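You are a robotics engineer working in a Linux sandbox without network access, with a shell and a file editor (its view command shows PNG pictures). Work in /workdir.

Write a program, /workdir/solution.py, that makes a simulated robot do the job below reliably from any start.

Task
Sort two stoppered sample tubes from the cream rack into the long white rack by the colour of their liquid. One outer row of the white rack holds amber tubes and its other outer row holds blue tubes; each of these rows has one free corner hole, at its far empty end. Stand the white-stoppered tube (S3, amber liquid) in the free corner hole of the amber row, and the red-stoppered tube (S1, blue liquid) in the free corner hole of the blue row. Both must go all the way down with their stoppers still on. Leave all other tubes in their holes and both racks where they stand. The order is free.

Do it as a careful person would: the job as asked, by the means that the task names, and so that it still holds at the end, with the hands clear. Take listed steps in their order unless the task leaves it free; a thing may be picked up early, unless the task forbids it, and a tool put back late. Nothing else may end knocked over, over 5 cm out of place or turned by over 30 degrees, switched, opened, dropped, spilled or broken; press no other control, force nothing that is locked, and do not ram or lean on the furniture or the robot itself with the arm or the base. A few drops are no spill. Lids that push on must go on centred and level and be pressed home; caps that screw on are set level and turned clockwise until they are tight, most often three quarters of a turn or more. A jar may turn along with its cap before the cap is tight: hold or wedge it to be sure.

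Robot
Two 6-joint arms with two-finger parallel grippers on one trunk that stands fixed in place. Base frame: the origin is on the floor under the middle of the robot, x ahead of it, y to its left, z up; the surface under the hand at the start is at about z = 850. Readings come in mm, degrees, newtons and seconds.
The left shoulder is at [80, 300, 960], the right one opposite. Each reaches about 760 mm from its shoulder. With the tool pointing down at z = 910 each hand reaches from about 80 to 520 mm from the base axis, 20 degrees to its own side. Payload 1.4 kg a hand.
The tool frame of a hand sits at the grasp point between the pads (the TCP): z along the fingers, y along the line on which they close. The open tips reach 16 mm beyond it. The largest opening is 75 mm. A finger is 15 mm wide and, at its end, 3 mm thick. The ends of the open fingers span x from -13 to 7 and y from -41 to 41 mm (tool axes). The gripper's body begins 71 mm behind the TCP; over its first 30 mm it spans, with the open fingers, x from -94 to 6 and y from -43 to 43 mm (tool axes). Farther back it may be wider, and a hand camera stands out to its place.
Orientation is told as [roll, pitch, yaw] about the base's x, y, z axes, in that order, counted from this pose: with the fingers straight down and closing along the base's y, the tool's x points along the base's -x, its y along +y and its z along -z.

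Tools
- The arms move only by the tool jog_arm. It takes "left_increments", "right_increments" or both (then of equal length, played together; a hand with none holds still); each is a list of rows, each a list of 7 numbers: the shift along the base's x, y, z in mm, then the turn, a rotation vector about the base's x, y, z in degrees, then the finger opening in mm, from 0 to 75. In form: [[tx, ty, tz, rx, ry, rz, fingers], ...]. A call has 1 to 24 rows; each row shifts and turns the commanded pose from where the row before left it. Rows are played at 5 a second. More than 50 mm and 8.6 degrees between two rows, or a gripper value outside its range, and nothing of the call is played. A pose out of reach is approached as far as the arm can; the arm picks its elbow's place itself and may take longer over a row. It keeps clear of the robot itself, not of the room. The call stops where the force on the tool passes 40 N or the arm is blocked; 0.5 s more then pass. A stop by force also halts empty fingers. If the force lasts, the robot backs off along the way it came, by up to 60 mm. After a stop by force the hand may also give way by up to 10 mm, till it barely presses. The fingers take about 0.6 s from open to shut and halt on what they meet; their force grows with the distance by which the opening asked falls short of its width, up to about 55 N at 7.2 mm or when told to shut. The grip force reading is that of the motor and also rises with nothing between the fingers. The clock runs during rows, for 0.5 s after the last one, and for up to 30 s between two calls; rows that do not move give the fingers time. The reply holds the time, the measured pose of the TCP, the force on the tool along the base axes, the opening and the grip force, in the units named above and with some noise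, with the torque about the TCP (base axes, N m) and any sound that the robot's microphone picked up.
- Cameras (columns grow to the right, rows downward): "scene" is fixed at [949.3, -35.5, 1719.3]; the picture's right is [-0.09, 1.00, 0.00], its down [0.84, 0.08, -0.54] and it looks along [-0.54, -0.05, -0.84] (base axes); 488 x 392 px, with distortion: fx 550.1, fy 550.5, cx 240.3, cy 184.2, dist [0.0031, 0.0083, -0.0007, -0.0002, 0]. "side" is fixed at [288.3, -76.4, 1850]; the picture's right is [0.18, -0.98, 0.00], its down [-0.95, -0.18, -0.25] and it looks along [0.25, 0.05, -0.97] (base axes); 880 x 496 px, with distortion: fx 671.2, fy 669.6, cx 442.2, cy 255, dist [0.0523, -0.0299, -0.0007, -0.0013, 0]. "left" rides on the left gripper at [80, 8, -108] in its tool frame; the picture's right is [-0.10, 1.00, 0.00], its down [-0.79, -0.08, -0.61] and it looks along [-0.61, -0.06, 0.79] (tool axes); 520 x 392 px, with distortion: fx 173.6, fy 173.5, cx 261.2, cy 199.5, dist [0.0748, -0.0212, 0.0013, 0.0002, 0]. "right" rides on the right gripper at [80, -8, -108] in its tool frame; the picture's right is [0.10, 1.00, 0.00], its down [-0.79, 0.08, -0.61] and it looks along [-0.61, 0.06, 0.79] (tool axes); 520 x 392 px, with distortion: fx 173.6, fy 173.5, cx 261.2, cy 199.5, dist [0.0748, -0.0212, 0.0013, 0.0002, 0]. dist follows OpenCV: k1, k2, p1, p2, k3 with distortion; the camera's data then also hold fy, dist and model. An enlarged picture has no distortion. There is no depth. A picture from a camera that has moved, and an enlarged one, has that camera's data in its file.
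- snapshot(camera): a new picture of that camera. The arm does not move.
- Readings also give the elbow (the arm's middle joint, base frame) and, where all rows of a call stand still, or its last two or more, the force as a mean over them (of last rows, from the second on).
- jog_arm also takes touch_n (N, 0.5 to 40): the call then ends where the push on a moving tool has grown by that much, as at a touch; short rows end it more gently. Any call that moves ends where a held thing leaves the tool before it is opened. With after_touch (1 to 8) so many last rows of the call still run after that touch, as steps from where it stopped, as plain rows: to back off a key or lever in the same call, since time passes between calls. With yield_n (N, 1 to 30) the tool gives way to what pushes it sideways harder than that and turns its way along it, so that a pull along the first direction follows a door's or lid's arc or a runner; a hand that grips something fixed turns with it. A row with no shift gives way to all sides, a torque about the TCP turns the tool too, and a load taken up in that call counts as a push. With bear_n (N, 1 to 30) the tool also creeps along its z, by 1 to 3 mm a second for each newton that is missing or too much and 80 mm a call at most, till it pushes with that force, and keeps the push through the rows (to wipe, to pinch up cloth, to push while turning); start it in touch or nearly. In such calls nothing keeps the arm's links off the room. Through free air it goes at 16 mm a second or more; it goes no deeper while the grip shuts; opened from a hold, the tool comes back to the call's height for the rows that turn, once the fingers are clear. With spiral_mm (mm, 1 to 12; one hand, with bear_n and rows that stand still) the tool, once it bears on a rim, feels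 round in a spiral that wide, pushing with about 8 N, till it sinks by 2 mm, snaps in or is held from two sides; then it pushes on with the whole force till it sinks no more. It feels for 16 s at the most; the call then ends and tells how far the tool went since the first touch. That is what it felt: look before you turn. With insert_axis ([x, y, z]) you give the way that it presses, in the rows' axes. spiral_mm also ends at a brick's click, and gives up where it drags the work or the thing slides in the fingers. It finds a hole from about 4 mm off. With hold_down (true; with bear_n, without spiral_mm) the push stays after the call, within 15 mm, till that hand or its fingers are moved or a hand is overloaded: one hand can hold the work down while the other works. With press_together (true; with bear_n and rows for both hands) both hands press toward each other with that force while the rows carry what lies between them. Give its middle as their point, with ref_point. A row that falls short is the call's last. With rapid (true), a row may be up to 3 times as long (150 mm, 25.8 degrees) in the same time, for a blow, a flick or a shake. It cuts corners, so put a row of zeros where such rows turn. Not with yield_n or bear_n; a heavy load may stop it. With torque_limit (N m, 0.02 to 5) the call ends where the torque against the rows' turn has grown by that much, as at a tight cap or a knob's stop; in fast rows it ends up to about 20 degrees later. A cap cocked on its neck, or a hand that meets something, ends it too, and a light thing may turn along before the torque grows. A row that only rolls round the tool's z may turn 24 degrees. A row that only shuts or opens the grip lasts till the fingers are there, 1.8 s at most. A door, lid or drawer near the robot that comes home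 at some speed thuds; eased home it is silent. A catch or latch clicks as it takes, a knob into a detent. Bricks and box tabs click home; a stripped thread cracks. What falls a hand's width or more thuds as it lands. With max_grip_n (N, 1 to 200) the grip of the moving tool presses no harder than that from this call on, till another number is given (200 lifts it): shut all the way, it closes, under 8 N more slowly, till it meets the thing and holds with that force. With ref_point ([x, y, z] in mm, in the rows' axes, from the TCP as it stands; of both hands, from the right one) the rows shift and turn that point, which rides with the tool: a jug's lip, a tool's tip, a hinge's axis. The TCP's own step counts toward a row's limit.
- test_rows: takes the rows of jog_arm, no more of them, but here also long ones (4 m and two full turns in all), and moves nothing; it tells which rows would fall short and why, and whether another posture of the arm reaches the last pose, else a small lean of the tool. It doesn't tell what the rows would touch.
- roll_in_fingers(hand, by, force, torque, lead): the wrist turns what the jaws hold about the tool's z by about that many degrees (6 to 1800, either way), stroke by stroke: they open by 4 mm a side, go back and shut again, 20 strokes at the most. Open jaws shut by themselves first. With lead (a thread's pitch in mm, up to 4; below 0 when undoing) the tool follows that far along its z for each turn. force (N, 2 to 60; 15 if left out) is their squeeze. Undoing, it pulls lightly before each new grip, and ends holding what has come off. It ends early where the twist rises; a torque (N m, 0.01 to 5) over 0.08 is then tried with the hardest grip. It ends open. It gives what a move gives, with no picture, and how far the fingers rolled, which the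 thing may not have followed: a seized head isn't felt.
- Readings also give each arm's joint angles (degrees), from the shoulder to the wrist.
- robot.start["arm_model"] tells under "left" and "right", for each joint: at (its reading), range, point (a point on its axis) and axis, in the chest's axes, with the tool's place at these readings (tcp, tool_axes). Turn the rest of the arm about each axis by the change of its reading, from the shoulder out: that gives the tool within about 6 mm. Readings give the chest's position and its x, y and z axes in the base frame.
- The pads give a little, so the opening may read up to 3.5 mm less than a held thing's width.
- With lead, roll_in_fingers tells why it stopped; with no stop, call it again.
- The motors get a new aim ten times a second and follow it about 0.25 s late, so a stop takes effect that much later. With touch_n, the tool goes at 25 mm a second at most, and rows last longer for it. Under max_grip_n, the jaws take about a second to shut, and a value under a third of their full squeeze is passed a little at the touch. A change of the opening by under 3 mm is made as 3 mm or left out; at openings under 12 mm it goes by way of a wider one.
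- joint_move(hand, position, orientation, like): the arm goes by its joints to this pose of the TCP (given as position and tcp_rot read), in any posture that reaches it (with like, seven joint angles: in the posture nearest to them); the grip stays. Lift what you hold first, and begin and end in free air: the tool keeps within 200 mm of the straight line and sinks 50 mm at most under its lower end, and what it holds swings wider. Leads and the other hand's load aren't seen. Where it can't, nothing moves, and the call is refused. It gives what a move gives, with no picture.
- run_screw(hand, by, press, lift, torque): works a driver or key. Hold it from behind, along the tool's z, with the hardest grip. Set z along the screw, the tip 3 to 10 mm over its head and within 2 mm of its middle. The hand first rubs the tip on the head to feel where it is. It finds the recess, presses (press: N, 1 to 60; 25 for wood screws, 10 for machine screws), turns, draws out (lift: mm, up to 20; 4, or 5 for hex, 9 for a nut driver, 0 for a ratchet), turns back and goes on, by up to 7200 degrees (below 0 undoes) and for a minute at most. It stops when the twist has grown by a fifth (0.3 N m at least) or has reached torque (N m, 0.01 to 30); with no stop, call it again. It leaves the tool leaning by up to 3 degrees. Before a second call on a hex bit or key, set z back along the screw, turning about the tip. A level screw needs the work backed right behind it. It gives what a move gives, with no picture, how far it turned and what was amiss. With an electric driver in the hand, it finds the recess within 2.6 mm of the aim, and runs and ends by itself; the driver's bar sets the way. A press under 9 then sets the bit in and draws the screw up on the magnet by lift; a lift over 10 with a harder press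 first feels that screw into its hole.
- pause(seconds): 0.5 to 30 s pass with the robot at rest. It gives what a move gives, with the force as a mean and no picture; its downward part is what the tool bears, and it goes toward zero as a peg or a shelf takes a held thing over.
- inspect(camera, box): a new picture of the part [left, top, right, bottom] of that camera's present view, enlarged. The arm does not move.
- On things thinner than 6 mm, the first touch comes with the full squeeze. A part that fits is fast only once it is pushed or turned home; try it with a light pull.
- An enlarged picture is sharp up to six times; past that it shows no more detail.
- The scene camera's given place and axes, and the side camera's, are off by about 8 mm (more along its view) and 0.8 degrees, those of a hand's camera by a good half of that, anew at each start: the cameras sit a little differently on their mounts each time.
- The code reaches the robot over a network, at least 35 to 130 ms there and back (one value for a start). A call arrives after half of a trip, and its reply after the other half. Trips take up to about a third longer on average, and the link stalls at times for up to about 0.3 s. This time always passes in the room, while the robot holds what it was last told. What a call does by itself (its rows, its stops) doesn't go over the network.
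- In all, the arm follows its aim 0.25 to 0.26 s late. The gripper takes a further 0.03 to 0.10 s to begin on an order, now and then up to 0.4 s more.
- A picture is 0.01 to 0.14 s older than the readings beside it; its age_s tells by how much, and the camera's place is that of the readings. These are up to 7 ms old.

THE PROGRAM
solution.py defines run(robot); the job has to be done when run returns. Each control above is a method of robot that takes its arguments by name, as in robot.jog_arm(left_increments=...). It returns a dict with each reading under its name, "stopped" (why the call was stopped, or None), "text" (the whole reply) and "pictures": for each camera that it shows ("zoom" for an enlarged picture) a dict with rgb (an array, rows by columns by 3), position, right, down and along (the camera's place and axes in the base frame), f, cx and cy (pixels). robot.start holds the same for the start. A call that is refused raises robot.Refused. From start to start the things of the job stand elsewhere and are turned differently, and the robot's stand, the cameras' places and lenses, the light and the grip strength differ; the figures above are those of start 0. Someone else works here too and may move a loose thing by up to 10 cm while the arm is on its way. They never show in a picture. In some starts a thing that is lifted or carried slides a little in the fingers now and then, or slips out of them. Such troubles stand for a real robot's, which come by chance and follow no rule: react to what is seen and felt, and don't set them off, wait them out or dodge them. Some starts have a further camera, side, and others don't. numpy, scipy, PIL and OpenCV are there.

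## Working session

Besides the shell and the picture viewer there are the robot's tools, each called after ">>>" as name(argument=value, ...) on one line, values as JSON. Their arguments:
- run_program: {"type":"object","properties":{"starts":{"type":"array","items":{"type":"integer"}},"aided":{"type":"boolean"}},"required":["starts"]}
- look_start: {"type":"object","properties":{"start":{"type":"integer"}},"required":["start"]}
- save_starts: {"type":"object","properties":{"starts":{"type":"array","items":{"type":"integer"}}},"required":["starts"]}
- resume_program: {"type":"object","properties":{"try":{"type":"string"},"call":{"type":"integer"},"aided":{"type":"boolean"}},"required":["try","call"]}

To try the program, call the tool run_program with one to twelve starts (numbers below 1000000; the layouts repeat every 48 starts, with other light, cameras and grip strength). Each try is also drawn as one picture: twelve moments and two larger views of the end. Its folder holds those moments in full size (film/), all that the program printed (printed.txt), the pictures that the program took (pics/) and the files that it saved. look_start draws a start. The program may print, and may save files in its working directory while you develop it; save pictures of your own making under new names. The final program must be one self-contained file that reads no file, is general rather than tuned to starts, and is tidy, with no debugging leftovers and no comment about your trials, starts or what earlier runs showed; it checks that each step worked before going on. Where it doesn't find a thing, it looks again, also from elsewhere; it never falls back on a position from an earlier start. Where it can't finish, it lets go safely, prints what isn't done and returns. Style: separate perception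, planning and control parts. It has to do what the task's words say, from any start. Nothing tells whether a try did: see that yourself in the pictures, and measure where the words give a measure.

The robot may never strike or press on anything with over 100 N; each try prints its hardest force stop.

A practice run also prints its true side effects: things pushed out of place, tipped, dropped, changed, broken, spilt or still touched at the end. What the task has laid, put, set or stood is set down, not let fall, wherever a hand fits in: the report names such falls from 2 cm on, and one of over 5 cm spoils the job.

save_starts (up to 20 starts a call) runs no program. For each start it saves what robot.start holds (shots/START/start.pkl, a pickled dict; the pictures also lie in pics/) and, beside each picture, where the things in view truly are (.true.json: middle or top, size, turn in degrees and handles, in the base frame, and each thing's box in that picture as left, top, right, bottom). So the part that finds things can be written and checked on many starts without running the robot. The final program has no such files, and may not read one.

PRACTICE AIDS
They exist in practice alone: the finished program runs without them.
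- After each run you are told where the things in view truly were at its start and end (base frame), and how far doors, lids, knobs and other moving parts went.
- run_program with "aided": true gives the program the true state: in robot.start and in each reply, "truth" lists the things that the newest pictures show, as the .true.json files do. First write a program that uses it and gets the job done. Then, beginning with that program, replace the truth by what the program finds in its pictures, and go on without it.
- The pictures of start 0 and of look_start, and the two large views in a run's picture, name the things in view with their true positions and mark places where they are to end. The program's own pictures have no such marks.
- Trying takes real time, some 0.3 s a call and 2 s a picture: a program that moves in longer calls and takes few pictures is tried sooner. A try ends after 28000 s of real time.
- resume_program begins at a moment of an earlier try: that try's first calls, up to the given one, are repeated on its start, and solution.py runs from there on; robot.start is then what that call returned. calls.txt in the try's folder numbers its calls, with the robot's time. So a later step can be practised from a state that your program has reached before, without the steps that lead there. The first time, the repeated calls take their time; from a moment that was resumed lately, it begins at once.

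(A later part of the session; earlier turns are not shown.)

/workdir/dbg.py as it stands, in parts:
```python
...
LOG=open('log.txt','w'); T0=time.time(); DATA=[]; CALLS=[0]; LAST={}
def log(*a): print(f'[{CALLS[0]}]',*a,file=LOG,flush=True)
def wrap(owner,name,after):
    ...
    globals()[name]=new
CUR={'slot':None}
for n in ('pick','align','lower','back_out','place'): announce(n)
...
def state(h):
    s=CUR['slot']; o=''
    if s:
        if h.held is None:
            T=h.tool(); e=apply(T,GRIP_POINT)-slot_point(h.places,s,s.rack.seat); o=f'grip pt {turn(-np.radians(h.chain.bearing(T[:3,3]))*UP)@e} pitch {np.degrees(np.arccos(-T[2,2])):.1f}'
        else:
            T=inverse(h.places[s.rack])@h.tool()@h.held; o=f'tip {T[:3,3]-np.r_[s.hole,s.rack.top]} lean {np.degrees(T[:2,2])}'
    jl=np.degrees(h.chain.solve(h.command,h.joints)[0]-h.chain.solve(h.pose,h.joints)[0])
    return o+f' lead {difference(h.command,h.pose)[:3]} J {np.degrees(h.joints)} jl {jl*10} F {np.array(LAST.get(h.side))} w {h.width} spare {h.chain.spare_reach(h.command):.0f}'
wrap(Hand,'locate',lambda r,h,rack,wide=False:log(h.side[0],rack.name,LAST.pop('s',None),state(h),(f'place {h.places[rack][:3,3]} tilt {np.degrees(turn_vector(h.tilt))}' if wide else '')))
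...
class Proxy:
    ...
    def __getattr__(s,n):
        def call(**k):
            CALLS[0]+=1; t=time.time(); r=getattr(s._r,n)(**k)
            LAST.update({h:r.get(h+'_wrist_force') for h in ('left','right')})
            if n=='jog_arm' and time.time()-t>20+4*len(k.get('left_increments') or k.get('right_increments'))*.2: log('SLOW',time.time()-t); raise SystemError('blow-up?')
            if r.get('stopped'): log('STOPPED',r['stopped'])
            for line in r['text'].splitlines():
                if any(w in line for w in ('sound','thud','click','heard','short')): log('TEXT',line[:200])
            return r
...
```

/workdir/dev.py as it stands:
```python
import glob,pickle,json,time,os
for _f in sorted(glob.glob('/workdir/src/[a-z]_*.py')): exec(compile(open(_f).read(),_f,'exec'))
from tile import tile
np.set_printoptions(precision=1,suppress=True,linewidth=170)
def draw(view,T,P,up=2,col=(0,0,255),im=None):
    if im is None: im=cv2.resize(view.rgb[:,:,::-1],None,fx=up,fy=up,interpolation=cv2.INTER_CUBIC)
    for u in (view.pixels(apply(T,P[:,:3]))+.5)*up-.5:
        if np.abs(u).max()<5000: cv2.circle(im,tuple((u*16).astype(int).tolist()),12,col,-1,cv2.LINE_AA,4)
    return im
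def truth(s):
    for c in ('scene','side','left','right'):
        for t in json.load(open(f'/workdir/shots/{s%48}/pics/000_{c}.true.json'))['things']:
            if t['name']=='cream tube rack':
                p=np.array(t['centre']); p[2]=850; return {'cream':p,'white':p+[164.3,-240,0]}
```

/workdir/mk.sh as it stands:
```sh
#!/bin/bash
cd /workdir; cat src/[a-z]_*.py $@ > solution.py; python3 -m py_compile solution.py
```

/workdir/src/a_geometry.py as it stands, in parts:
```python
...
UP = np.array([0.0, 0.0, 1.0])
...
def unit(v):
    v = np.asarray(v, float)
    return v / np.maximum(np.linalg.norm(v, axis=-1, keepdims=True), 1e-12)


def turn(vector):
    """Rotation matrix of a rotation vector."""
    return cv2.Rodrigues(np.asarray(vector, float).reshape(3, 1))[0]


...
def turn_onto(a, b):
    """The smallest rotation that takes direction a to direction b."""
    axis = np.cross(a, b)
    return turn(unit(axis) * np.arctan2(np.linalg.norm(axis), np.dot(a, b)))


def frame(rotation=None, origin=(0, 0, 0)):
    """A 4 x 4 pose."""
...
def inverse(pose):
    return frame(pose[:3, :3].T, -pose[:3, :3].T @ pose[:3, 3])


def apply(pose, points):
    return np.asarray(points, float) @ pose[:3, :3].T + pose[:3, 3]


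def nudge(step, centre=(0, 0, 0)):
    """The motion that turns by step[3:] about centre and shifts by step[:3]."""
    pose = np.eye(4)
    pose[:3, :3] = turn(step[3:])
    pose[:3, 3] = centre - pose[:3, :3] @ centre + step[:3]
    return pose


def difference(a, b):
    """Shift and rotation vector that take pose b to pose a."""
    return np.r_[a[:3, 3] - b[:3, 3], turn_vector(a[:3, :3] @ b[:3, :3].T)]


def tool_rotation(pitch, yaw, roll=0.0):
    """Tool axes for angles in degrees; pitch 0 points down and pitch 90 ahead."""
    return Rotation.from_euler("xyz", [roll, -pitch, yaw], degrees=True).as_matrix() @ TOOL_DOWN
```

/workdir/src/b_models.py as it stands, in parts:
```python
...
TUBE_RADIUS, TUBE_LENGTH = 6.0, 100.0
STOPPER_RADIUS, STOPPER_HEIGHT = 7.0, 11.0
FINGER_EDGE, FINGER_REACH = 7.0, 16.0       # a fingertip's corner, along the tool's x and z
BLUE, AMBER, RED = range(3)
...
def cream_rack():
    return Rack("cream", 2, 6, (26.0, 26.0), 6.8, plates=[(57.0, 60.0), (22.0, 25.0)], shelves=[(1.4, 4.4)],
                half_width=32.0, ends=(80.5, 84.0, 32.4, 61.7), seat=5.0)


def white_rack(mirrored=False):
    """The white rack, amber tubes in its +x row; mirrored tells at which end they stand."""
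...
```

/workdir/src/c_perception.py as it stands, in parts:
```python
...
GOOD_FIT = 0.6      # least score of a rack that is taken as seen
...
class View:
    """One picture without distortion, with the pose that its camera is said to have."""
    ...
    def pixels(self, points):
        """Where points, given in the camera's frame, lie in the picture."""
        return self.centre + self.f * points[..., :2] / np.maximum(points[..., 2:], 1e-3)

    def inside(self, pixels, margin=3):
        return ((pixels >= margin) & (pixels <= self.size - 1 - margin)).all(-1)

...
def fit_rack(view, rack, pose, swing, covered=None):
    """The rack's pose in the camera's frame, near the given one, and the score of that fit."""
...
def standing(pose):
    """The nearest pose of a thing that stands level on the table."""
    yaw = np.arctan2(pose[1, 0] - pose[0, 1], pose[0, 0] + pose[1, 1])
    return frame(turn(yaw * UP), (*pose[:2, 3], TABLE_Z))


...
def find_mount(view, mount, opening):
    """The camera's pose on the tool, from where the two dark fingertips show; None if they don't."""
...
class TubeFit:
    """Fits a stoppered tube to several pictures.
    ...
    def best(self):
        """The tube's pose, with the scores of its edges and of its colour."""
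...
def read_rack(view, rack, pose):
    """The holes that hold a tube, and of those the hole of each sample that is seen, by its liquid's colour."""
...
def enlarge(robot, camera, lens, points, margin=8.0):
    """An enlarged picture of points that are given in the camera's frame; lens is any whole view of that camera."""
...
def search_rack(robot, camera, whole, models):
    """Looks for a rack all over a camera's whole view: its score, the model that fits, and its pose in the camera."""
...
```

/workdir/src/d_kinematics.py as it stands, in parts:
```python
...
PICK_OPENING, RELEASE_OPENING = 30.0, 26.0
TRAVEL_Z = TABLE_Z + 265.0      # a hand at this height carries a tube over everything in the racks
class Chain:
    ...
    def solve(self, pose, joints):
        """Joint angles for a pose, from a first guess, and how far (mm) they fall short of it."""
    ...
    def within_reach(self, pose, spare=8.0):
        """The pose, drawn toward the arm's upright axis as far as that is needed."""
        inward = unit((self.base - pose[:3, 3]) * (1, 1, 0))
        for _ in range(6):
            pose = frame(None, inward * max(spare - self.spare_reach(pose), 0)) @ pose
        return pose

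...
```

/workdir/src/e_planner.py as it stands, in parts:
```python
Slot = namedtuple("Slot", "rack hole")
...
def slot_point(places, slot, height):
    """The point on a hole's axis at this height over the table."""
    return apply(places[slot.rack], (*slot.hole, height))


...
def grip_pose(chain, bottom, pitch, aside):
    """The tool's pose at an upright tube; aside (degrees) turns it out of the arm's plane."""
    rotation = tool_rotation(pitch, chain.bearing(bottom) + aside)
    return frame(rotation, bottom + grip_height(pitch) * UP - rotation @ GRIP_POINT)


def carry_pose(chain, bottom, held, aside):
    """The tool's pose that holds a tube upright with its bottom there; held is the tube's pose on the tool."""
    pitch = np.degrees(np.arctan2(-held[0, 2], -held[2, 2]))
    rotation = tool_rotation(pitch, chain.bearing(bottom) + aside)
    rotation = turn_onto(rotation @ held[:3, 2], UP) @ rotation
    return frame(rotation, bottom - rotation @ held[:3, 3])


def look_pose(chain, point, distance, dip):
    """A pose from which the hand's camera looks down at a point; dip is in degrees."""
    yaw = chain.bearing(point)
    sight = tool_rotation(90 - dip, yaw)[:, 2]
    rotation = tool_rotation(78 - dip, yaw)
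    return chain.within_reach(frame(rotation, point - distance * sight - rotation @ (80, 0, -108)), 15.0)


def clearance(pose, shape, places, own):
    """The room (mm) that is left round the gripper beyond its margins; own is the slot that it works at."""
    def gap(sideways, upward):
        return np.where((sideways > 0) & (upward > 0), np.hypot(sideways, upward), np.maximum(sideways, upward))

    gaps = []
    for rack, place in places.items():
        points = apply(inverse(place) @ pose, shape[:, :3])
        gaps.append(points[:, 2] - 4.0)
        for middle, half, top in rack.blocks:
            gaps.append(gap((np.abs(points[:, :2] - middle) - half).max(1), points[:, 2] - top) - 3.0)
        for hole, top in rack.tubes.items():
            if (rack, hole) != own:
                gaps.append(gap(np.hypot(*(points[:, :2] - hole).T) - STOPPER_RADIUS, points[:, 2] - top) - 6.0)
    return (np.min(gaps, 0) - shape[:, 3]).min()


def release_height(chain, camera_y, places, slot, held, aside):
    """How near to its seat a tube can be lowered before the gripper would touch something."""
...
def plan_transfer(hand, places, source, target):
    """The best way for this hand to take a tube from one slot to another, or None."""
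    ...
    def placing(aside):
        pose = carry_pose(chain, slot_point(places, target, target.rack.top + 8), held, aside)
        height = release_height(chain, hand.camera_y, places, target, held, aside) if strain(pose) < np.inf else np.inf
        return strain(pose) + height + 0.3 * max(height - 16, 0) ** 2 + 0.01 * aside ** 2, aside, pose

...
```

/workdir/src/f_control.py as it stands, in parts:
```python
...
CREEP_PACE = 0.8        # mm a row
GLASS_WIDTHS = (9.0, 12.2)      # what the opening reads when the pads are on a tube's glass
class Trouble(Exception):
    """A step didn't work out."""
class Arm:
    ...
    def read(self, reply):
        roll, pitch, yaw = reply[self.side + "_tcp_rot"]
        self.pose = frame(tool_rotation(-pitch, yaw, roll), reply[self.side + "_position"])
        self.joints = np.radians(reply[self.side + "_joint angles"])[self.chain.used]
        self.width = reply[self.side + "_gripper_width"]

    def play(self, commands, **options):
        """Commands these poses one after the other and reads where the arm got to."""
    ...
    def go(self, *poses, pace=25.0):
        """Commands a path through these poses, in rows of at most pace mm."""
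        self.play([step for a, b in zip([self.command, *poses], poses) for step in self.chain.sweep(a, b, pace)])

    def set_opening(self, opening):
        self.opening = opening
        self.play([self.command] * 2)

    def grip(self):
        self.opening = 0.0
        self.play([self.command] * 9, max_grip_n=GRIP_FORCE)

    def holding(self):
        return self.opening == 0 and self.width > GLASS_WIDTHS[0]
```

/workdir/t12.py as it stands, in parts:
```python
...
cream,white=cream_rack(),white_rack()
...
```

```bash
cd /workdir && sed -n '/>> place/,$p' runs/019_start9/log.txt | sed 's/  */ /g; s/\[ /[/g; s/ \]/]/g; s/ spare.*//' | cut -c1-220
```

```text
[39] >> place
[42] l white [0.75, 0.99] tip [-80.6 55.6 40.1] lean [26.6 -17.3] lead [-2.5 -0.7 9.9] J [31.9 26.8 55.6 59.2 89.5 0.2] jl [3.4 -7.3 -8.3 5.3 3.2 -0.8] F None w 11.4
[43] tube 0.81 0.89 moved tip [1.5 0.1 0.3] top [0.7 1.1 0.3]
[45] tube 0.88 0.98 moved tip [-0. 0.1 -0.1] top [-0.2 0.1 -0.1]
[47] l white [1.09] tip [0. 3.7 51.4] lean [2. -2.2] lead [-1.9 -0.8 8.4] J [32.4 13.1 89.5 8.7 90.3 -0.1] jl [2.1 -7.6 -1. -2.1 0.3 -2.4] F None w 11.4
[47] >> align
[49] l white [1.09] tip [0.8 1.4 41.2] lean [-0.2 -0.6] lead [-2.6 -1. 8.9] J [32.5 11.5 96.1 1.1 90. 0.] jl [1.4 -9.8 2.3 -5.2 -2.5 2.4] F None w 11.4
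[50] tube 0.89 0.98 moved tip [0.9 -0.1 0.1] top [0.2 0.1 0.1]
[52] tube 0.8 1.0 moved tip [-0.5 0.3 -0.1] top [-0.2 -0.1 -0.1]
[54] l white [1.07] tip [-0.3 -0.4 38.] lean [-0.2 -0.1] lead [-2.1 -1. 9.4] J [32.5 11.4 97. 0.2 89.7 0.5] jl [0.9 -8.9 -0. -3.5 -2.8 4.8] F None w 11.4
[54] << align None
[54] >> lower
[56] l white [1.09] tip [-1. -0. 34.9] lean [-0.4 -0.] lead [-0.8 -0.9 6.8] J [32.5 11.2 98.2 -1. 89.7 0.5] jl [-0.7 -5.4 -0.5 -4. -4.6 5.5] F None w 11.4
[58] l white [1.07] tip [-1.5 -0.9 31.5] lean [-0.3 0.4] lead [0.1 -0.9 4.4] J [32.5 11.2 99.1 -2. 89.7 0.9] jl [-0.8 -2.3 -1.1 -3.8 -4.5 2.5] F None w 11.4
[60] l white [1.07] tip [-0.7 -1.5 31.] lean [-0.6 0.6] lead [0.4 -0.7 -0.8] J [32.4 11.2 99.5 -2.8 89.6 0.9] jl [-1.2 1.1 2.3 -5.3 -4.6 1.5] F None w 11.4
[62] l white [1.06] tip [-1.5 -1.5 27.8] lean [-0.5 0.6] lead [1.8 -0.5 -3.4] J [32.4 11.3 100.2 -3.4 89.5 0.9] jl [-1.9 5.2 0.7 -4.9 -4. 0.4] F None w 11.4
[64] l white [1.03] tip [-1.6 -1.3 24.3] lean [-0.3 0.5] lead [2.5 -0.6 -5.5] J [32.2 11.5 100.6 -3.7 89.2 0.7] jl [-1.7 7.7 1.9 -8.1 -2.6 0.5] F None w 11.4
[66] l white [1.02] tip [-0.7 -0.1 19.1] lean [-0. 0.4] lead [2.4 -1.2 -6.6] J [31.9 11.8 101.1 -4.4 88.9 0.7] jl [-0.5 9.1 1.5 -7.4 -0.9 -1.2] F None w 11.4
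[68] l white [0.99] tip [0.1 -0.2 13.9] lean [-0. 0.4] lead [2.2 -1.4 -7.5] J [31.9 12.2 101.9 -5.6 88.9 0.7] jl [0.4 9.8 1.6 -7. 0.5 -2.8] F None w 11.4
[70] l white [0.99] tip [0.4 -0.2 9.3] lean [-0.1 0.4] lead [1.8 -1.6 -6.8] J [31.9 12.4 102.8 -6.7 88.9 0.6] jl [1.1 9.6 -1. -3. 1.6 -3.2] F None w 11.4
[72] l white [0.97] tip [-0.2 0.5 4.7] lean [0.1 0.2] lead [2.7 -1. -5.9] J [32.1 12.6 103.3 -7.1 89. 0.5] jl [0.3 9.8 -2. -3.7 2.1 -3.3] F None w 11.4
[74] l white [0.96] tip [0.4 0. 3.] lean [0.1 0.1] lead [1.9 -1.3 -7.1] J [32. 12.8 103.4 -7.4 89. 0.5] jl [1.1 9.4 1.2 -6.5 2.2 -4.2] F None w 11.4
[76] l white [0.97] tip [0.3 1.3 -1.] lean [-0. -0.2] lead [1.9 -1.9 -5.9] J [32. 12.9 104.1 -8.2 89.1 0.1] jl [1.8 9.2 -0.2 -6.3 3.4 -0.6] F None w 11.4
[78] l white [0.95] tip [1.3 0.7 -2.] lean [-0.2 -0.2] lead [1.1 -1.1 -7.9] J [32.2 13.2 104.2 -8.5 89.1 0.2] jl [1. 8.2 5.2 -10.1 2.3 0.1] F None w 11.4
[80] l white [0.96] tip [1.9 -0.1 -3.7] lean [-0.3 -0.1] lead [0.2 -0.8 -9.3] J [32.2 13.4 104.5 -9.4 89. 0.2] jl [1.5 7.9 6.2 -7.5 3.4 1.4] F None w 11.4
[82] l white [0.91] tip [0.8 0. -7.4] lean [-0.3 -0.1] lead [0.7 -0.8 -8.5] J [32.2 13.4 105.3 -10.1 89. 0.2] jl [1.3 8.5 3.2 -4.8 3.8 2.4] F None w 11.7
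[84] l white [0.92] tip [-0.3 0.6 -14.1] lean [-0.2 -0.2] lead [1.1 -0.9 -7.7] J [32.3 13.6 106.5 -11.4 89. 0.2] jl [0.9 9.1 0.7 -2.9 3.1 3.4] F None w 11.7
[86] l white [0.9] tip [-0.6 0.7 -19.] lean [0.1 -0.1] lead [1. -1.3 -8.6] J [32.2 14. 107.1 -12.2 89.1 0.4] jl [0.7 10. 3.1 -7.7 0.9 1.8] F None w 11.7
[88] l white [0.89] tip [-0.7 0.8 -24.3] lean [0.2 -0.1] lead [0.5 -2.4 -8.3] J [32.1 14.4 107.8 -13.3 89.1 0.4] jl [2. 10.3 2.3 -7.8 1.1 2.5] F None w 11.7
[90] l white [0.85] tip [-0.3 0.5 -28.2] lean [0.3 -0.1] lead [1. -1.4 -7.7] J [32.3 14.8 108.3 -14.2 89.2 0.5] jl [0.8 9.6 2.8 -8.6 1. 2.1] F None w 11.7
[92] l white [0.84] tip [0.1 0.1 -30.5] lean [0.2 -0.1] lead [1.2 -0.9 -8.3] J [32.3 15. 108.6 -14.8 89.2 0.5] jl [0.5 9.9 4.3 -10.9 1.6 2.2] F None w 11.7
[94] l white [0.86] tip [0.2 -0.1 -33.3] lean [0.2 -0.2] lead [1.1 -1.2 -8.7] J [32.3 15.2 109. -15.5 89.2 0.5] jl [0.6 10.3 5.9 -14.2 0.9 1.7] F None w 11.7
[96] l white [0.92] tip [-0.1 0.1 -38.3] lean [0.1 -0.1] lead [1.2 -1.5 -6.4] J [32.3 15.4 110.1 -16.8 89.2 0.5] jl [0.8 9.2 1.9 -9.2 0.9 2.] F None w 11.7
[98] l white [0.87] tip [0.8 -0.9 -41.6] lean [0.5 0.1] lead [1.5 -0.9 -7.] J [32.4 15.6 110.6 -17.5 89.2 0.5] jl [0.1 9.7 3.7 -12.4 1.2 2.2] F None w 11.7
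[100] l white [0.85] tip [-0.2 0.2 -46.] lean [-0.6 0.3] lead [1. -0.9 -7.6] J [32.3 15.9 111.9 -19.7 89.2 0.5] jl [0.6 9.9 1.1 -5.8 1.3 0.4] F None w 11.7
[102] l white [0.84] tip [-0.1 0.1 -54.5] lean [-0. 0.] lead [0.5 -1.3 -5.2] J [32.3 16.9 112.3 -20.6 89.2 0.5] jl [1.4 7.4 -0.1 -3.8 2. 0.9] F None w 11.7
[102] << lower True
[104] << place None
[104] plan left (54, 76, 0, 0)
[104] plan right (19, 68, -8, -8)
[110] r cream [0.83, 0.89] grip pt [-35. 190. 120.2] pitch 41.1 lead [-1.3 0.5 3.3] J [53.9 18.5 80.1 39. 89.9 0.1] jl [2.1 -5.4 2.9 -3.4 1.1 -1.] F None w 74.9
[110] plan right (19, 66, -8, -8)
[110] >> pick
[113] r cream [0.88] grip pt [0.6 3.5 126.8] pitch 66.1 lead [-1. 0.1 -8.3] J [58. 19. 102.9 -8.6 100.2 4.2] jl [1.3 5.7 9.7 -12.4 1.6 1.6] F None w 43.9
[115] r cream [0.89] grip pt [-0.3 2. 118.2] pitch 66.3 lead [0.9 -0.8 -7.1] J [58.1 19.5 104.5 -10.8 100.9 3.7] jl [-0.9 6.3 3.9 -4.7 0.1 -4.4] F None w 43.9
[117] r cream [0.85] grip pt [0.5 1.7 101.9] pitch 65.9 lead [1.1 -1.6 -7.5] J [58. 21. 106.1 -13.6 100.6 3.] jl [-0.9 6.3 5.6 -7.3 2.3 -3.2] F None w 29.9
[119] r cream [0.78] grip pt [0.5 1.2 86.] pitch 65.9 lead [1.1 -2. -8.2] J [57.8 22.4 108. -17. 100.5 2.9] jl [-1.5 6.9 6.9 -9.2 0.8 -3.5] F None w 29.9
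[121] r cream [0.78] grip pt [-0.5 0.1 73.] pitch 65.7 lead [1.6 -1.8 -6.6] J [57.7 23.6 109.5 -19.5 100.5 2.9] jl [-2. 6.6 4.3 -7.4 0.4 -3.8] F None w 29.9
[123] r cream [0.77] grip pt [0.7 -0.3 69.5] pitch 65.9 lead [0.6 -2.2 -7.4] J [57.7 24.2 109.7 -20.4 100.5 2.9] jl [-1.6 5.8 6.6 -7.9 -0.2 -3.5] F None w 29.9
[125] r cream [0.79] grip pt [0.5 -0.4 68.] pitch 65.9 lead [0.5 -2.3 -7.4] J [57.7 24.3 110. -20.9 100.5 2.9] jl [-1.1 5.7 5.8 -5.9 1.1 -3.2] F None w 29.9
[126] grip 11.7
[127] r cream [0.79] grip pt [-0.2 -0.6 66.5] pitch 66.0 lead [0.4 -1.6 -6.2] J [57.6 24.3 110.4 -21.4 100.3 2.7] jl [-0.4 5.4 3. -2.6 2.4 -1.3] F None w 11.7
[130] << pick None
[130] >> place
[133] r white [0.96, 1.08] tip [-87.6 -9.8 46.4] lean [27. 3.1] lead [0.4 -0.7 5.5] J [10.6 23.4 60. 57.7 90.8 0.2] jl [-1.6 -4.1 -3.2 -1.1 -3. -3.7] F None w 11.7
[134] tube 0.82 0.64 moved tip [2.4 -1.2 0.2] top [2.1 -0. 0.2]
[136] tube 0.83 0.82 moved tip [-1.7 0.4 -0.2] top [-0.3 0. -0.2]
[138] r white [0.89] tip [-1.6 2.6 55.8] lean [3. -1.6] lead [-0.7 1.5 6.] J [12.9 12.2 88.9 13.7 99.4 4.4] jl [2.5 -6.1 1.8 -5.8 3.2 3.3] F None w 11.7
[138] >> align
[140] r white [0.89] tip [0.5 2.4 40.6] lean [0.6 -0.6] lead [-1.9 -0.1 7.8] J [13.6 10.6 96.8 4.4 101.1 3.4] jl [2. -9. 0.8 -1.3 4.5 -2.6] F None w 11.7
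[141] tube 0.91 0.78 moved tip [-1.2 -0.2 0.1] top [0.4 -0.1 0.1]
[143] tube 0.84 0.78 moved tip [1. 0.2 -0.1] top [-0.5 -0.1 -0.1]
[145] r white [0.84] tip [-0.7 -0.3 39.2] lean [0.2 0.1] lead [-1.5 0.6 6.7] J [13.6 10.1 98.3 2.9 101.4 2.6] jl [2.6 -8.5 4.5 -7.7 4. -3.2] F None w 11.7
[145] << align None
[145] >> lower
[147] r white [0.78] tip [-2.5 0.2 35.2] lean [-0.8 -0.] lead [-0.3 -0.2 5.2] J [13.7 10. 99.5 1.8 101.5 2.6] jl [0.8 -6.2 5.2 -10.8 2.1 -3.2] F None w 11.7
[149] r white [0.76] tip [-0.5 0.7 33.8] lean [-1.7 -0.1] lead [0.7 0.1 0.8] J [13.7 10.1 100.3 0.4 101.5 2.6] jl [0.6 0.7 -0.4 -2.8 1.7 -2.7] F None w 11.7
[151] r white [0.68] tip [-2.2 0.4 29.8] lean [-1.3 0.6] lead [2.1 0.2 -0.6] J [13.7 10.4 100.2 0.8 101.5 2.5] jl [0. 4.3 -2.9 -2.5 0.7 -1.3] F None w 11.7
[153] r white [0.65] tip [-1.5 0.3 22.1] lean [-0.3 0.3] lead [2.5 0.7 0.8] J [13.5 11.3 100.2 0.7 101.4 2.5] jl [-1.1 3.8 -4. -2.7 -3.5 1.5] F None w 11.7
[155] r white [0.63] tip [-0.7 1.1 20.2] lean [-0.3 0.2] lead [2.7 -0.1 -3.1] J [13.4 11.6 100.2 0.6 101.3 2.7] jl [-2.3 5.2 2.8 -10.7 -4.7 0.2] F None w 11.7
[157] r white [0.68] tip [2. 1.1 18.3] lean [-0.5 0.] lead [0.9 -0.5 -7.1] J [13.3 12. 100.5 -0.5 101.2 2.7] jl [-2.1 5. 7.4 -9.5 -4. 1.2] F None w 11.7
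[159] r white [0.68] tip [0.8 0.7 11.9] lean [-0.9 0.2] lead [1. -0.6 -6.3] J [13.2 12. 102. -2. 101.1 2.7] jl [-2. 6.1 2.4 -2.8 -3.2 1.8] F None w 11.7
[161] r white [0.91] tip [0.5 0.2 5.5] lean [0.1 -0.1] lead [1.3 -0.8 -4.5] J [13.1 12.4 102. -1.6 100.9 2.9] jl [-2.7 4.2 4.4 -8. -4.7 0.4] F None w 11.7
[163] r white [0.93] tip [0.6 0.1 4.3] lean [0.2 -0.1] lead [0.8 -0.7 -6.4] J [13.1 12.6 102.1 -1.7 100.9 2.9] jl [-2. 3.7 10.5 -14.8 -3.7 -0.2] F None w 11.7
[165] r white [0.94] tip [-0.8 -0.3 -0.2] lean [0.3 -0.1] lead [1.5 -1. -4.7] J [13.1 12.6 103. -2.4 100.9 2.9] jl [-2.6 3.6 9.2 -16.3 -3.9 -0.9] F None w 11.7
[167] r white [0.94] tip [1. 0.1 -2.2] lean [-0.2 -0.2] lead [0.9 -0.9 -5.8] J [13.2 12.8 103.5 -3.6 100.9 2.9] jl [-1.9 4.1 9. -13.8 -2.3 -0.6] F None w 11.7
[169] r white [0.96] tip [1.5 0.2 -3.6] lean [-0.3 -0.3] lead [-0.1 -0.7 -7.3] J [13.1 12.9 103.9 -4.2 100.9 2.9] jl [-1. 3.8 10.4 -12. -1.2 -1.3] F None w 11.7
[171] r white [0.91] tip [-0. -0.2 -7.8] lean [-0.1 -0.2] lead [0.5 -0.5 -6.2] J [13.2 12.9 104.7 -4.7 100.9 2.9] jl [-0.6 4.7 7.2 -10.2 -0.4 -1.9] F None w 11.7
[173] r white [0.89] tip [0.8 -0.1 -12.2] lean [-0.3 -0.3] lead [-0.1 0.1 -7.7] J [13.1 13.2 105.6 -6.2 100.9 2.9] jl [0.7 5.6 7.5 -8.7 1.2 -2.4] F None w 11.7
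[175] r white [0.85] tip [0.2 -0.5 -17.7] lean [-0.2 -0.1] lead [0.3 -0.1 -7.8] J [13.2 13.5 106.4 -7.1 100.9 2.7] jl [0.3 6.7 6.6 -9.2 0.8 -1.8] F None w 11.7
[177] r white [0.86] tip [0.5 -0.5 -23.7] lean [-0.2 -0.1] lead [0.2 -0.1 -7.6] J [13.2 13.9 107.2 -8.3 100.9 2.7] jl [0.7 7.1 4.8 -6.5 2.3 -1.6] F None w 11.7
[179] r white [0.89] tip [0.5 -0.5 -27.3] lean [-0. -0.] lead [0.3 -0.7 -7.4] J [13.4 14.2 107.5 -8.7 101. 2.7] jl [-0.3 6.6 5.6 -7.8 1.4 -1.6] F None w 11.7
[181] r white [0.86] tip [0.1 -0.5 -29.8] lean [-0. -0.] lead [0.2 -0.3 -7.8] J [13.4 14.3 108. -9.3 101. 2.7] jl [0.7 7.3 5.7 -8.4 3.3 -1.] F None w 11.7
[183] r white [0.88] tip [0.5 -0.4 -32.8] lean [-0. -0.] lead [-0.5 -0.3 -7.9] J [13.4 14.6 108.2 -9.8 101. 2.7] jl [1.1 5.8 8.5 -10.5 3.7 -1.1] F None w 11.7
[185] r white [0.83] tip [-0.1 -0.5 -36.6] lean [0. 0.] lead [-0. 0. -7.1] J [13.4 14.8 108.9 -10.6 101.1 2.7] jl [1. 6.4 5.8 -8.4 2.7 -1.3] F None w 11.7
[187] r white [0.82] tip [0.4 -0.3 -38.1] lean [0. 0.1] lead [-0.5 -0. -8.5] J [13.4 15. 109.1 -11. 101.1 2.7] jl [1. 6.7 8.9 -11.9 2.7 -1.1] F None w 11.7
[189] r white [0.78] tip [-0.1 -0.5 -41.7] lean [0.1 0.2] lead [0.2 0.1 -7.9] J [13.4 15.1 109.7 -11.8 101.1 2.8] jl [0.5 7.7 6.3 -10.4 1.2 -1.3] F None w 11.7
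[191] r white [0.84] tip [0.4 -0.2 -48.5] lean [0.1 0.1] lead [-0.5 0.5 -7.] J [13.4 15.8 110.4 -13. 101.1 2.7] jl [1.5 5.8 7.8 -11.2 2.6 0.3] F None w 11.7
[193] r white [0.9] tip [0.6 0. -53.2] lean [0. -0.] lead [-0.9 0.7 -8.5] J [13.4 16.1 111.3 -14.5 101.1 2.7] jl [1.7 6.9 8.8 -11.8 2.6 0.7] F None w 11.7
[193] << lower True
[194] SLOW 24.03151512145996
[194] ing(RELEASE_OPENING)
 ~~~~~~~~~~~~~~~~^^^^^^^^^^^^^^^^^
 File "solution.py", line 844, in set_opening
 self.play([self.command] * 2)
 ~~~~~~~~~^^^^^^^^^^^^^^^^^^^^
 File "solution.py", line 831, in play
 reply = self.robot.jog_arm(**{self.side + "_increments": rows[first:first + 24]}, **options)
 File "solution.py", line 1190, in call
 if n=='jog_arm' and time.time()-t>20+4*len(k.get('left_increments') or k.get('right_increments'))*.2: log('SLOW',time.time()-t); raise SystemError('blow-up?')
 ^^^^^^^^^^^^^^^^^^^^^^^^^^^^^
SystemError: blow-up?

[194] real 496
```

```bash
cd /workdir && git init -q 2>/dev/null; git add -A src dbg.py >/dev/null 2>&1; git commit -qm wip 2>/dev/null; rm src/h_job.py
cat > src/g_hand.py <<'EOF'


class Hand(Arm):
    """An arm that steers by its camera.

    The motors read a pose that is some way off, so each hand keeps its own places for the racks,
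    and the tilt that sets the racks upright in its pictures.
    """

    def __init__(self, robot, side):
        super().__init__(robot, side)
        self.lens = View(robot.start["pictures"][side])
        self.mount = inverse(self.pose) @ self.lens.pose
        self.camera_y = self.mount[1, 3]
        self.tilt = np.eye(3)
        self.places = {}
        self.colour = None      # the sample in the fingers
        self.held = None        # and its pose on the tool

    def tool(self):
        return frame(self.tilt @ self.pose[:3, :3], self.pose[:3, 3])

    def camera(self):
        return self.tool() @ self.mount

    def tube_in(self, rack):
        """The held tube's pose in a rack's frame."""
        return inverse(self.places[rack]) @ self.tool() @ self.held

    def zoom(self, points, margin=8.0):
        return enlarge(self.robot, self.side, self.lens, points, margin)

    def snapshot(self):
        return View(self.robot.snapshot(camera=self.side)["pictures"][self.side])

    def calibrate(self):
        """Finds where the camera sits on the tool; the fingers have to be open before something light."""
        tips = [[FINGER_EDGE, side * 42, z] for side in (-1, 1) for z in (-25, FINGER_REACH + 8)]
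        mount = find_mount(self.zoom(apply(inverse(self.mount), tips)), self.mount, self.width)
        if mount is not None:
            self.mount = mount
        return mount is not None

    def note(self, rack, seen):
        """Takes in that the rack has this pose in the camera's frame."""
        self.tilt = turn_onto((self.pose @ self.mount @ seen)[:3, 2], UP)
        self.places[rack] = self.camera() @ seen

    def locate(self, rack, wide=False):
        """Finds a rack near where it is expected; returns the picture and the rack's pose in it."""
        expected = inverse(self.camera()) @ self.places[rack]
        for swing in (0.2,) if wide else (0.0, 0.12):
            pose = fit_rack(self.snapshot(), rack, expected, swing)[0] if swing else expected
            points = apply(pose, rack.edges[:, :3])
            points = points[self.lens.inside(self.lens.pixels(points), -20)]
            if len(points) < 60:
                continue
            if wide:
                points = np.r_[points, apply(pose, np.insert(rack.holes.reshape(-1, 2), 2, rack.seat + 115, axis=1))]
            view = self.zoom(points)
            pose, score = fit_rack(view, rack, pose, 0.02 if swing else 0.04)
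            if score > GOOD_FIT:
                self.note(rack, pose)
                return view, pose
        raise Trouble(f"the {self.side} camera doesn't see the {rack.name} rack where it should be")

    def fit_tube(self, parts, spread):
        """Finds how the tube lies in the fingers, from a picture of each of these stretches of it."""
        if not self.holding():
            raise Trouble("the tube has left the fingers")
        in_camera = inverse(self.mount) @ self.held
        sights = [(self.zoom(apply(in_camera, np.outer(part, UP)), 4.0), self.mount) for part in parts]
        axis = self.held[:3, 2]
        across = unit(np.cross((0, 1, 0), axis))
        pivot = frame(np.c_[across, np.cross(axis, across), axis], apply(self.held, 80 * UP))
        held, edges, liquid = TubeFit(sights, self.colour, self.held, pivot, (*spread, 0.001)).best()
        if edges < 0.45 or liquid < 0.1:
            return False
        self.held = held
        return True

    def measure_tube(self, afresh=False):
        """Measures the held tube by its two ends, after a view of all of it if it may lie far off."""
        ends = ((75, 118), (-14, 30)), (1.5, 0.5, 0.7, 0.005, 0.025)
        if not afresh and self.fit_tube(*ends):
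            return
        if not (self.fit_tube(((-25, 125),), (2.0, 1.0, 6.0, 0.03, 0.08)) and self.fit_tube(*ends)):
            raise Trouble("the tube doesn't show between the fingers")

    def as_read(self, pose, spare=0.0):
        """What to command for a pose, drawn into the arm's reach."""
        return self.chain.within_reach(frame(self.tilt.T @ pose[:3, :3], pose[:3, 3]), spare)

    def travel(self, pose):
        """Goes to a pose by way of a height at which nothing is in the way."""
        pose = self.as_read(pose)
        ends = [frame(end[:3, :3], (*end[:2, 3], max(end[2, 3], TRAVEL_Z))) for end in (self.command, pose)]
        self.go(*map(self.chain.within_reach, ends), pose)

    def look_at(self, slot):
        """Goes to where the camera has a slot's rack in full view, and finds the rack."""
        distance, dip = (280.0, 43.0) if self.holding() else (250.0, 35.0)
        self.travel(look_pose(self.chain, slot_point(self.places, slot, slot.rack.top), distance, dip))
        return self.locate(slot.rack, wide=True)

    def steer(self, shift, spin=(0, 0, 0)):
        """Moves the command by a shift and a turn."""
        self.go(nudge(np.r_[shift, spin], self.command[:3, 3]) @ self.command, pace=15.0)

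    def creep(self, shift, spin=(0, 0, 0), about=None):
        """Moves the command very slowly by a shift, and by a turn about a point (the TCP if none is given)."""
        centre = self.command[:3, 3] + (0 if about is None else about - self.pose[:3, 3])
        count = int(np.ceil(max(np.linalg.norm(shift), 150 * np.linalg.norm(spin), 1.0) / CREEP_PACE))
        self.play([nudge(np.r_[shift, spin] * t, centre) @ self.command for t in np.arange(1, count + 1) / count])

    def approach(self, pose):
        """Moves by what lies between the tool, as it was last seen, and a pose."""
        error = difference(self.chain.within_reach(pose, -3.0), self.tool())
        self.steer(error[:3], error[3:] * (np.abs(error[3:]).max() > 0.008))
EOF
cat > src/h_skills.py <<'EOF'


def pick(hand, plan, slot, colour):
    """Takes a tube by its glass, just under the stopper, and draws it out of its rack."""
    def goal(height):
        bottom = slot_point(hand.places, slot, slot.rack.seat + height)
        return grip_pose(hand.chain, bottom, plan.pitch, plan.pick_turn)

    def settle(height, sideways, upward, gain):
        for _ in range(8):
            error = difference(goal(height), hand.tool())[:3]
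            if np.hypot(*error[:2]) < sideways and abs(error[2]) < upward:
                return
            hand.steer(gain * error)
            hand.locate(slot.rack)
        if np.linalg.norm(error) > 2 * np.hypot(sideways, upward):
            raise Trouble("the hand doesn't come to rest at the tube")

    hand.opening = 44.0
    hand.go(hand.as_read(goal(72)))
    hand.locate(slot.rack)
    hand.approach(goal(52))
    hand.locate(slot.rack)
    settle(48, 3.0, 8.0, 0.9)
    hand.opening = PICK_OPENING
    for height in (32, 16, 6):
        hand.approach(goal(height))
        hand.locate(slot.rack)
    for lower in (0, 4):
        settle(-lower, 1.4, 1.8, 0.75)
        hand.grip()
        if GLASS_WIDTHS[0] < hand.width < GLASS_WIDTHS[1]:
            break
        hand.set_opening(PICK_OPENING)
        hand.locate(slot.rack)
    else:
        raise Trouble("the fingers don't close on the glass")
    hand.locate(slot.rack)
    gripped = hand.tool()
    hand.colour = colour
    hand.held = inverse(gripped) @ frame(None, slot_point(hand.places, slot, slot.rack.seat))
    depth = slot.rack.top - slot.rack.seat
    for height in (0.35 * depth, 0.75 * depth, depth + 20):
        hand.steer(gripped[:3, 3] + height * UP - hand.pose[:3, 3])


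def align(hand, plan, slot):
    """Brings the held tube upright, its bottom some way over a hole."""
    def goal(height):
        return carry_pose(hand.chain, slot_point(hand.places, slot, slot.rack.top + height), hand.held, plan.place_turn)

    hand.go(hand.as_read(goal(66)))
    hand.locate(slot.rack)
    for height in (44, 38):
        hand.approach(goal(height))
        hand.locate(slot.rack)


def lower(hand, plan, slot):
    """Eases the held tube down along a hole's axis as far as the hand fits; False if it sticks on the way."""
    rack = slot.rack
    checks = [rack.top + 34, rack.top + 12]     # heights at which the tube is measured again
    lag = waited = 0.0
    for _ in range(70):
        if checks and hand.tube_in(rack)[2, 3] < checks[0]:
            hand.measure_tube()
            checks.pop(0)
        if not hand.holding():
            raise Trouble("the tube has left the fingers")
        tube = hand.tube_in(rack)
        height = tube[2, 3]
        end = rack.seat + release_height(hand.chain, hand.camera_y, hand.places, slot, hand.held, plan.place_turn)
        if height < end + 1.5:
            return True
        if lag > 8.0:
            return height < rack.guide - 10
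        pivot = np.clip(rack.top - height, 0, 50) / 2 * UP
        miss = np.r_[slot.hole - apply(tube, pivot)[:2], 0]
        spin = np.cross(tube[:3, 2], UP)
        error = np.linalg.norm(miss) + 35 * np.linalg.norm(spin)
        gap = min((height - plate for plate in (rack.top, rack.guide) if height - plate > -5), default=np.inf)
        drop = min(np.clip(gap / 3, 3.0, 6.0), 0.5 * (height - end) + 0.5)
        if -1 < gap < 7 and error > 1.1 + 0.1 * waited:
            drop, waited = 0.5, waited + 1
        to_base = hand.places[rack][:3, :3]
        hand.creep(to_base @ (0.6 * miss - drop * UP), to_base @ spin * 0.5, apply(hand.tool() @ hand.held, pivot))
        hand.locate(rack)
        sunk = height - hand.tube_in(rack)[2, 3]
        lag = max(lag + drop - sunk - 0.5, 0.0) if height - sunk < rack.top + 1.5 else 0.0
    return False


def back_out(hand, slot):
    """Eases the held tube up along a hole's axis till it is clear of the hole."""
    rack = slot.rack
    for _ in range(20):
        tube = hand.tube_in(rack)
        if tube[2, 3] > rack.top + 8:
            return
        pivot = np.clip(rack.top - tube[2, 3], 0, 50) / 2 * UP
        to_base = hand.places[rack][:3, :3]
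        shift = np.r_[0.6 * (slot.hole - apply(tube, pivot)[:2]), 6.0]
        hand.creep(to_base @ shift, to_base @ np.cross(tube[:3, 2], UP) * 0.5, apply(hand.tool() @ hand.held, pivot))
        hand.locate(rack)


def place(hand, plan, slot):
    """Stands the held tube in a slot and backs away."""
    hand.measure_tube(afresh=True)
    for _ in range(3):
        align(hand, plan, slot)
        if lower(hand, plan, slot):
            break
        back_out(hand, slot)
    else:
        raise Trouble("the tube sticks in its hole")
    hand.set_opening(RELEASE_OPENING)
    hand.colour = hand.held = None
    hand.steer(35 * UP - 20 * hand.tool()[:3, 2])
EOF
cat > src/i_job.py <<'EOF'


# ----------------------------------------------------------------------------- the job

NAMES = {BLUE: "S1 (blue, red stopper)", AMBER: "S3 (amber, white stopper)"}


class Job:
    def __init__(self, robot):
        self.robot = robot
        self.hands = [Hand(robot, side) for side in ("left", "right")]
        self.cream, self.white = cream_rack(), None
        self.slots = {}     # where each sample is known to stand

    def goal(self, colour):
        return Slot(self.white, self.white.goals[colour])

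    def park(self, hand):
        yaw = 40.0 if hand.side == "left" else -10.0
        hand.travel(frame(tool_rotation(65, yaw), hand.chain.base + turn(np.radians(yaw) * UP) @ (420, 0, TRAVEL_Z + 10)))

    def get_ready(self):
        for hand in self.hands:
            hand.go(frame(None, 90 * UP) @ hand.command)
            for pitch, yaw in ((80, 0), (92, 0), (80, 15), (80, -15), (65, 0)):
                hand.go(frame(tool_rotation(pitch, yaw), hand.chain.base + (470, 0, TRAVEL_Z + 10)))
                if hand.calibrate():
                    break

    def survey(self):
        """Finds both racks with the fixed cameras."""
        for hand in self.hands:
            self.park(hand)
        whites = [self.white] if self.white else [white_rack(), white_rack(mirrored=True)]
        places = {}
        for models in ([self.cream], whites):
            for camera in [name for name in ("side", "scene") if name in self.robot.start["pictures"]]:
                whole = View(self.robot.snapshot(camera=camera)["pictures"][camera])
                score, rack, pose = search_rack(self.robot, camera, whole, models)
                if score > GOOD_FIT:
                    places[rack] = standing(whole.pose @ pose)
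                    break
            else:
                raise Trouble(f"the {models[0].name} rack isn't seen")
        self.white = list(places)[1]
        before = self.hands[0].places.get(self.cream, places[self.cream])
        if before[:3, 0] @ places[self.cream][:3, 0] < 0:       # its two ends look alike
            places[self.cream] = places[self.cream] @ frame(turn(np.pi * UP))
        for hand in self.hands:
            hand.places = dict(places)

    def find_samples(self):
        hand = min(self.hands, key=lambda hand: np.linalg.norm(hand.places[self.cream][:3, 3] - hand.chain.base))
        view, pose = hand.look_at(Slot(self.cream, (0, 0)))
        tubes, samples = read_rack(view, self.cream, pose)
        self.cream.tubes = {hole: self.cream.seat + TUBE_LENGTH + STOPPER_HEIGHT * (hole in samples.values())
                            for hole in tubes}
        self.slots.update({colour: Slot(self.cream, hole) for colour, hole in samples.items()})

    def fetch(self, colour):
        source, target = self.slots[colour], self.goal(colour)
        plans = [plan_transfer(hand, hand.places, source, target) for hand in self.hands]
        plan = min(filter(None, plans), key=lambda plan: plan.cost, default=None)
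        if plan is None:
            raise Trouble("neither hand reaches both holes")
        hand = plan.hand
        for other in self.hands:
            if other is not hand:
                self.park(other)
        hand.look_at(source)
        self.plan = plan_transfer(hand, hand.places, source, target) or plan
        pick(hand, self.plan, source, colour)
        del source.rack.tubes[source.hole], self.slots[colour]

    def deliver(self, hand):
        colour, target = hand.colour, self.goal(hand.colour)
        hand.look_at(target)
        place(hand, self.plan, target)
        target.rack.tubes[target.hole] = target.rack.seat + TUBE_LENGTH + STOPPER_HEIGHT
        self.slots[colour] = target
        hand.look_at(target)

    def work(self):
        self.survey()
        for hand in self.hands:
            if hand.colour is not None and hand.holding():
                self.deliver(hand)
            hand.colour = hand.held = None
        if len(self.slots) < 2:
            self.find_samples()
        for colour in (BLUE, AMBER):
            if colour not in self.slots:
                raise Trouble(f"{NAMES[colour]} isn't seen")
            if self.slots[colour] != self.goal(colour):
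                self.fetch(colour)
                self.deliver(self.plan.hand)

    def run(self):
        self.get_ready()
        for _ in range(3):
            try:
                self.work()
                break
            except Trouble as trouble:
                print(trouble)
        for hand in self.hands:
            self.park(hand)


def run(robot):
    Job(robot).run()
EOF
sed -i 's/points\[:, 2\] - top) - 3.0)/points[:, 2] - top) - 5.0)/' src/e_planner.py
python3 - <<'EOF'
s=open('dbg.py').read()
s=s.replace("jl=np.degrees(h.chain.solve(h.command,h.joints)[0]-h.chain.solve(h.pose,h.joints)[0])\n    ","").replace(" J {np.degrees(h.joints)} jl {jl*10} F {np.array(LAST.get(h.side))}","")
s=s.replace("raise SystemError('blow-up?')","BAD.append(1)").replace("CUR={'slot':None}","CUR={'slot':None}; BAD=[]")
s=s.replace("            CALLS[0]+=1;","            if len(BAD)>1: raise SystemError('blow-up?')\n            CALLS[0]+=1;")
s=s.replace("def log(*a): print(f'[{CALLS[0]}]',*a,file=LOG,flush=True)","import re\ndef log(*a): print(f'[{CALLS[0]}]',re.sub(r' +',' ',' '.join(map(str,a))).replace('[ ','[').replace(' ]',']'),file=LOG,flush=True)")
open('dbg.py','w').write(s)
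EOF
./mk.sh dbg.py; python3 t12.py
```

```text
13 | l c 21 p72   0  24 r 9 room 10 sp159 | r c 50 p72 -24   0 r 9 room -5 sp126 | l c 23 p72   0   8 r16 room  5 sp 24 | r c 23 p66 -16   0 r17 room  2 sp138 2.8
 9 | l c 20 p72   0 -24 r 8 room 12 sp127 | r c 37 p78 -24   0 r 8 room -1 sp162 | l c 60 p76   0   8 r20 room  5 sp -5 | r c 20 p68 -16  -8 r14 room  4 sp139 2.5
 4 | l c 19 p72   0 -24 r 8 room 12 sp 51 | r c 21 p72 -24   0 r 9 room  4 sp130 |                                         | r c 17 p68  -8   0 r14 room  4 sp102 2.3
 8 | l c 20 p72   0 -24 r 8 room 12 sp 88 | r c 27 p72 -24   0 r 9 room  1 sp 99 |                                         | r c 20 p68  -8  -8 r14 room  2 sp 94 2.3
11 | l c 18 p72   0  16 r 9 room 10 sp121 | r c 34 p74 -24   0 r 9 room -1 sp 78 | l c 58 p76   0   0 r20 room  6 sp -5 | r c 20 p68 -16  -8 r14 room  4 sp 83 2.5
 2 | l c 18 p72   0  16 r 9 room  8 sp131 | r c 38 p78 -24   0 r 8 room -1 sp 75 | l c 39 p74   0   0 r18 room  7 sp  6 | r c 21 p68 -16   0 r16 room  4 sp 77 2.6
36 | l c 16 p70   0   8 r11 room  7 sp138 | r c 52 p80 -24   0 r 8 room -2 sp 65 | l c 27 p74   0   8 r16 room  8 sp 19 | r c 23 p68 -16  -8 r16 room  3 sp 67 2.4
30 | l c 15 p70   0   0 r11 room  5 sp154 |                                         | l c 17 p68   0   8 r14 room  6 sp 28 | r c 45 p78 -16  24 r 7 room  2 sp 63 2.0
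32 | l c 15 p72   0   0 r 9 room  5 sp164 |                                         | l c 17 p68   0   8 r14 room  6 sp 36 | r c 63 p80 -16  24 r 7 room  1 sp 62 1.9
 7 | l c 15 p72   0   0 r 9 room  5 sp169 |                                         | l c 17 p68   0   8 r14 room  5 sp 54 |                                         1.9
26 | l c 16 p72  -8   0 r 9 room  5 sp170 |                                         | l c 17 p68   0   0 r14 room  4 sp 67 |                                         1.5
 0 | l c 20 p72   0 -24 r 8 room 12 sp 30 | r c 21 p72 -24   0 r 9 room  5 sp 79 |                                         | r c 17 p68  -8   0 r14 room  4 sp 57 2.1
17 | l c 23 p74   0 -24 r 8 room 13 sp 20 | r c 21 p72 -24   0 r 9 room  5 sp 67 |                                         | r c 17 p68  -8   0 r14 room  4 sp 42 2.0
12 | l c 16 p70   0   8 r11 room  8 sp 91 | r c 51 p80 -24  -8 r 8 room  1 sp 40 | l c 89 p80   0   0 r22 room  1 sp-12 | r c 23 p70 -16   0 r15 room  4 sp 41 1.9
29 | l c 18 p72   0  16 r 9 room 10 sp 42 | r c 37 p80 -16   0 r 8 room -1 sp 32 |                                         | r c 23 p72  -8   0 r15 room  4 sp 20 1.9
39 | l c 18 p72   0  16 r 9 room 10 sp 35 | r c 38 p80 -16   0 r 8 room -0 sp 24 |                                         | r c 27 p74  -8   0 r16 room  4 sp 19 2.0
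35 | l c 69 p80   0  24 r 8 room  1 sp-12 | r c 21 p76 -16   0 r 8 room  4 sp 28 |                                         | r c 34 p76   0   0 r17 room  5 sp 12 1.5
 1 | l c 20 p74   0  16 r 9 room 10 sp 24 | r c 55 p80 -16   0 r 8 room  1 sp  8 |                                         | r c 40 p76  -8   0 r18 room  5 sp  7 1.8
31 | l c 16 p72   0   8 r 9 room  8 sp 25 |                                         |                                         | r c 91 p80  -8   0 r21 room  1 sp -5 1.4
 5 |                                         | r c 44 p80  -8   0 r 8 room  1 sp  3 |                                         | r c111 p82   0   0 r23 room -4 sp-11 0.9
37 | l c 48 p78   0  16 r 8 room  6 sp -5 |                                         |                                         |                                         1.0
27 | l c 53 p80   0  16 r 8 room  1 sp -3 |                                         |                                         |                                         0.9
```

```bash
cd /workdir && sed -i 's/strain(pose) + height + 0.3 \* max(height - 16, 0) \*\* 2 + 0.01 \* aside \*\* 2/strain(pose) + 0.2 * max(height - 10, 0) ** 2 + 0.015 * aside ** 2/' src/e_planner.py && ./mk.sh dbg.py
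```

```text
(no output)
```

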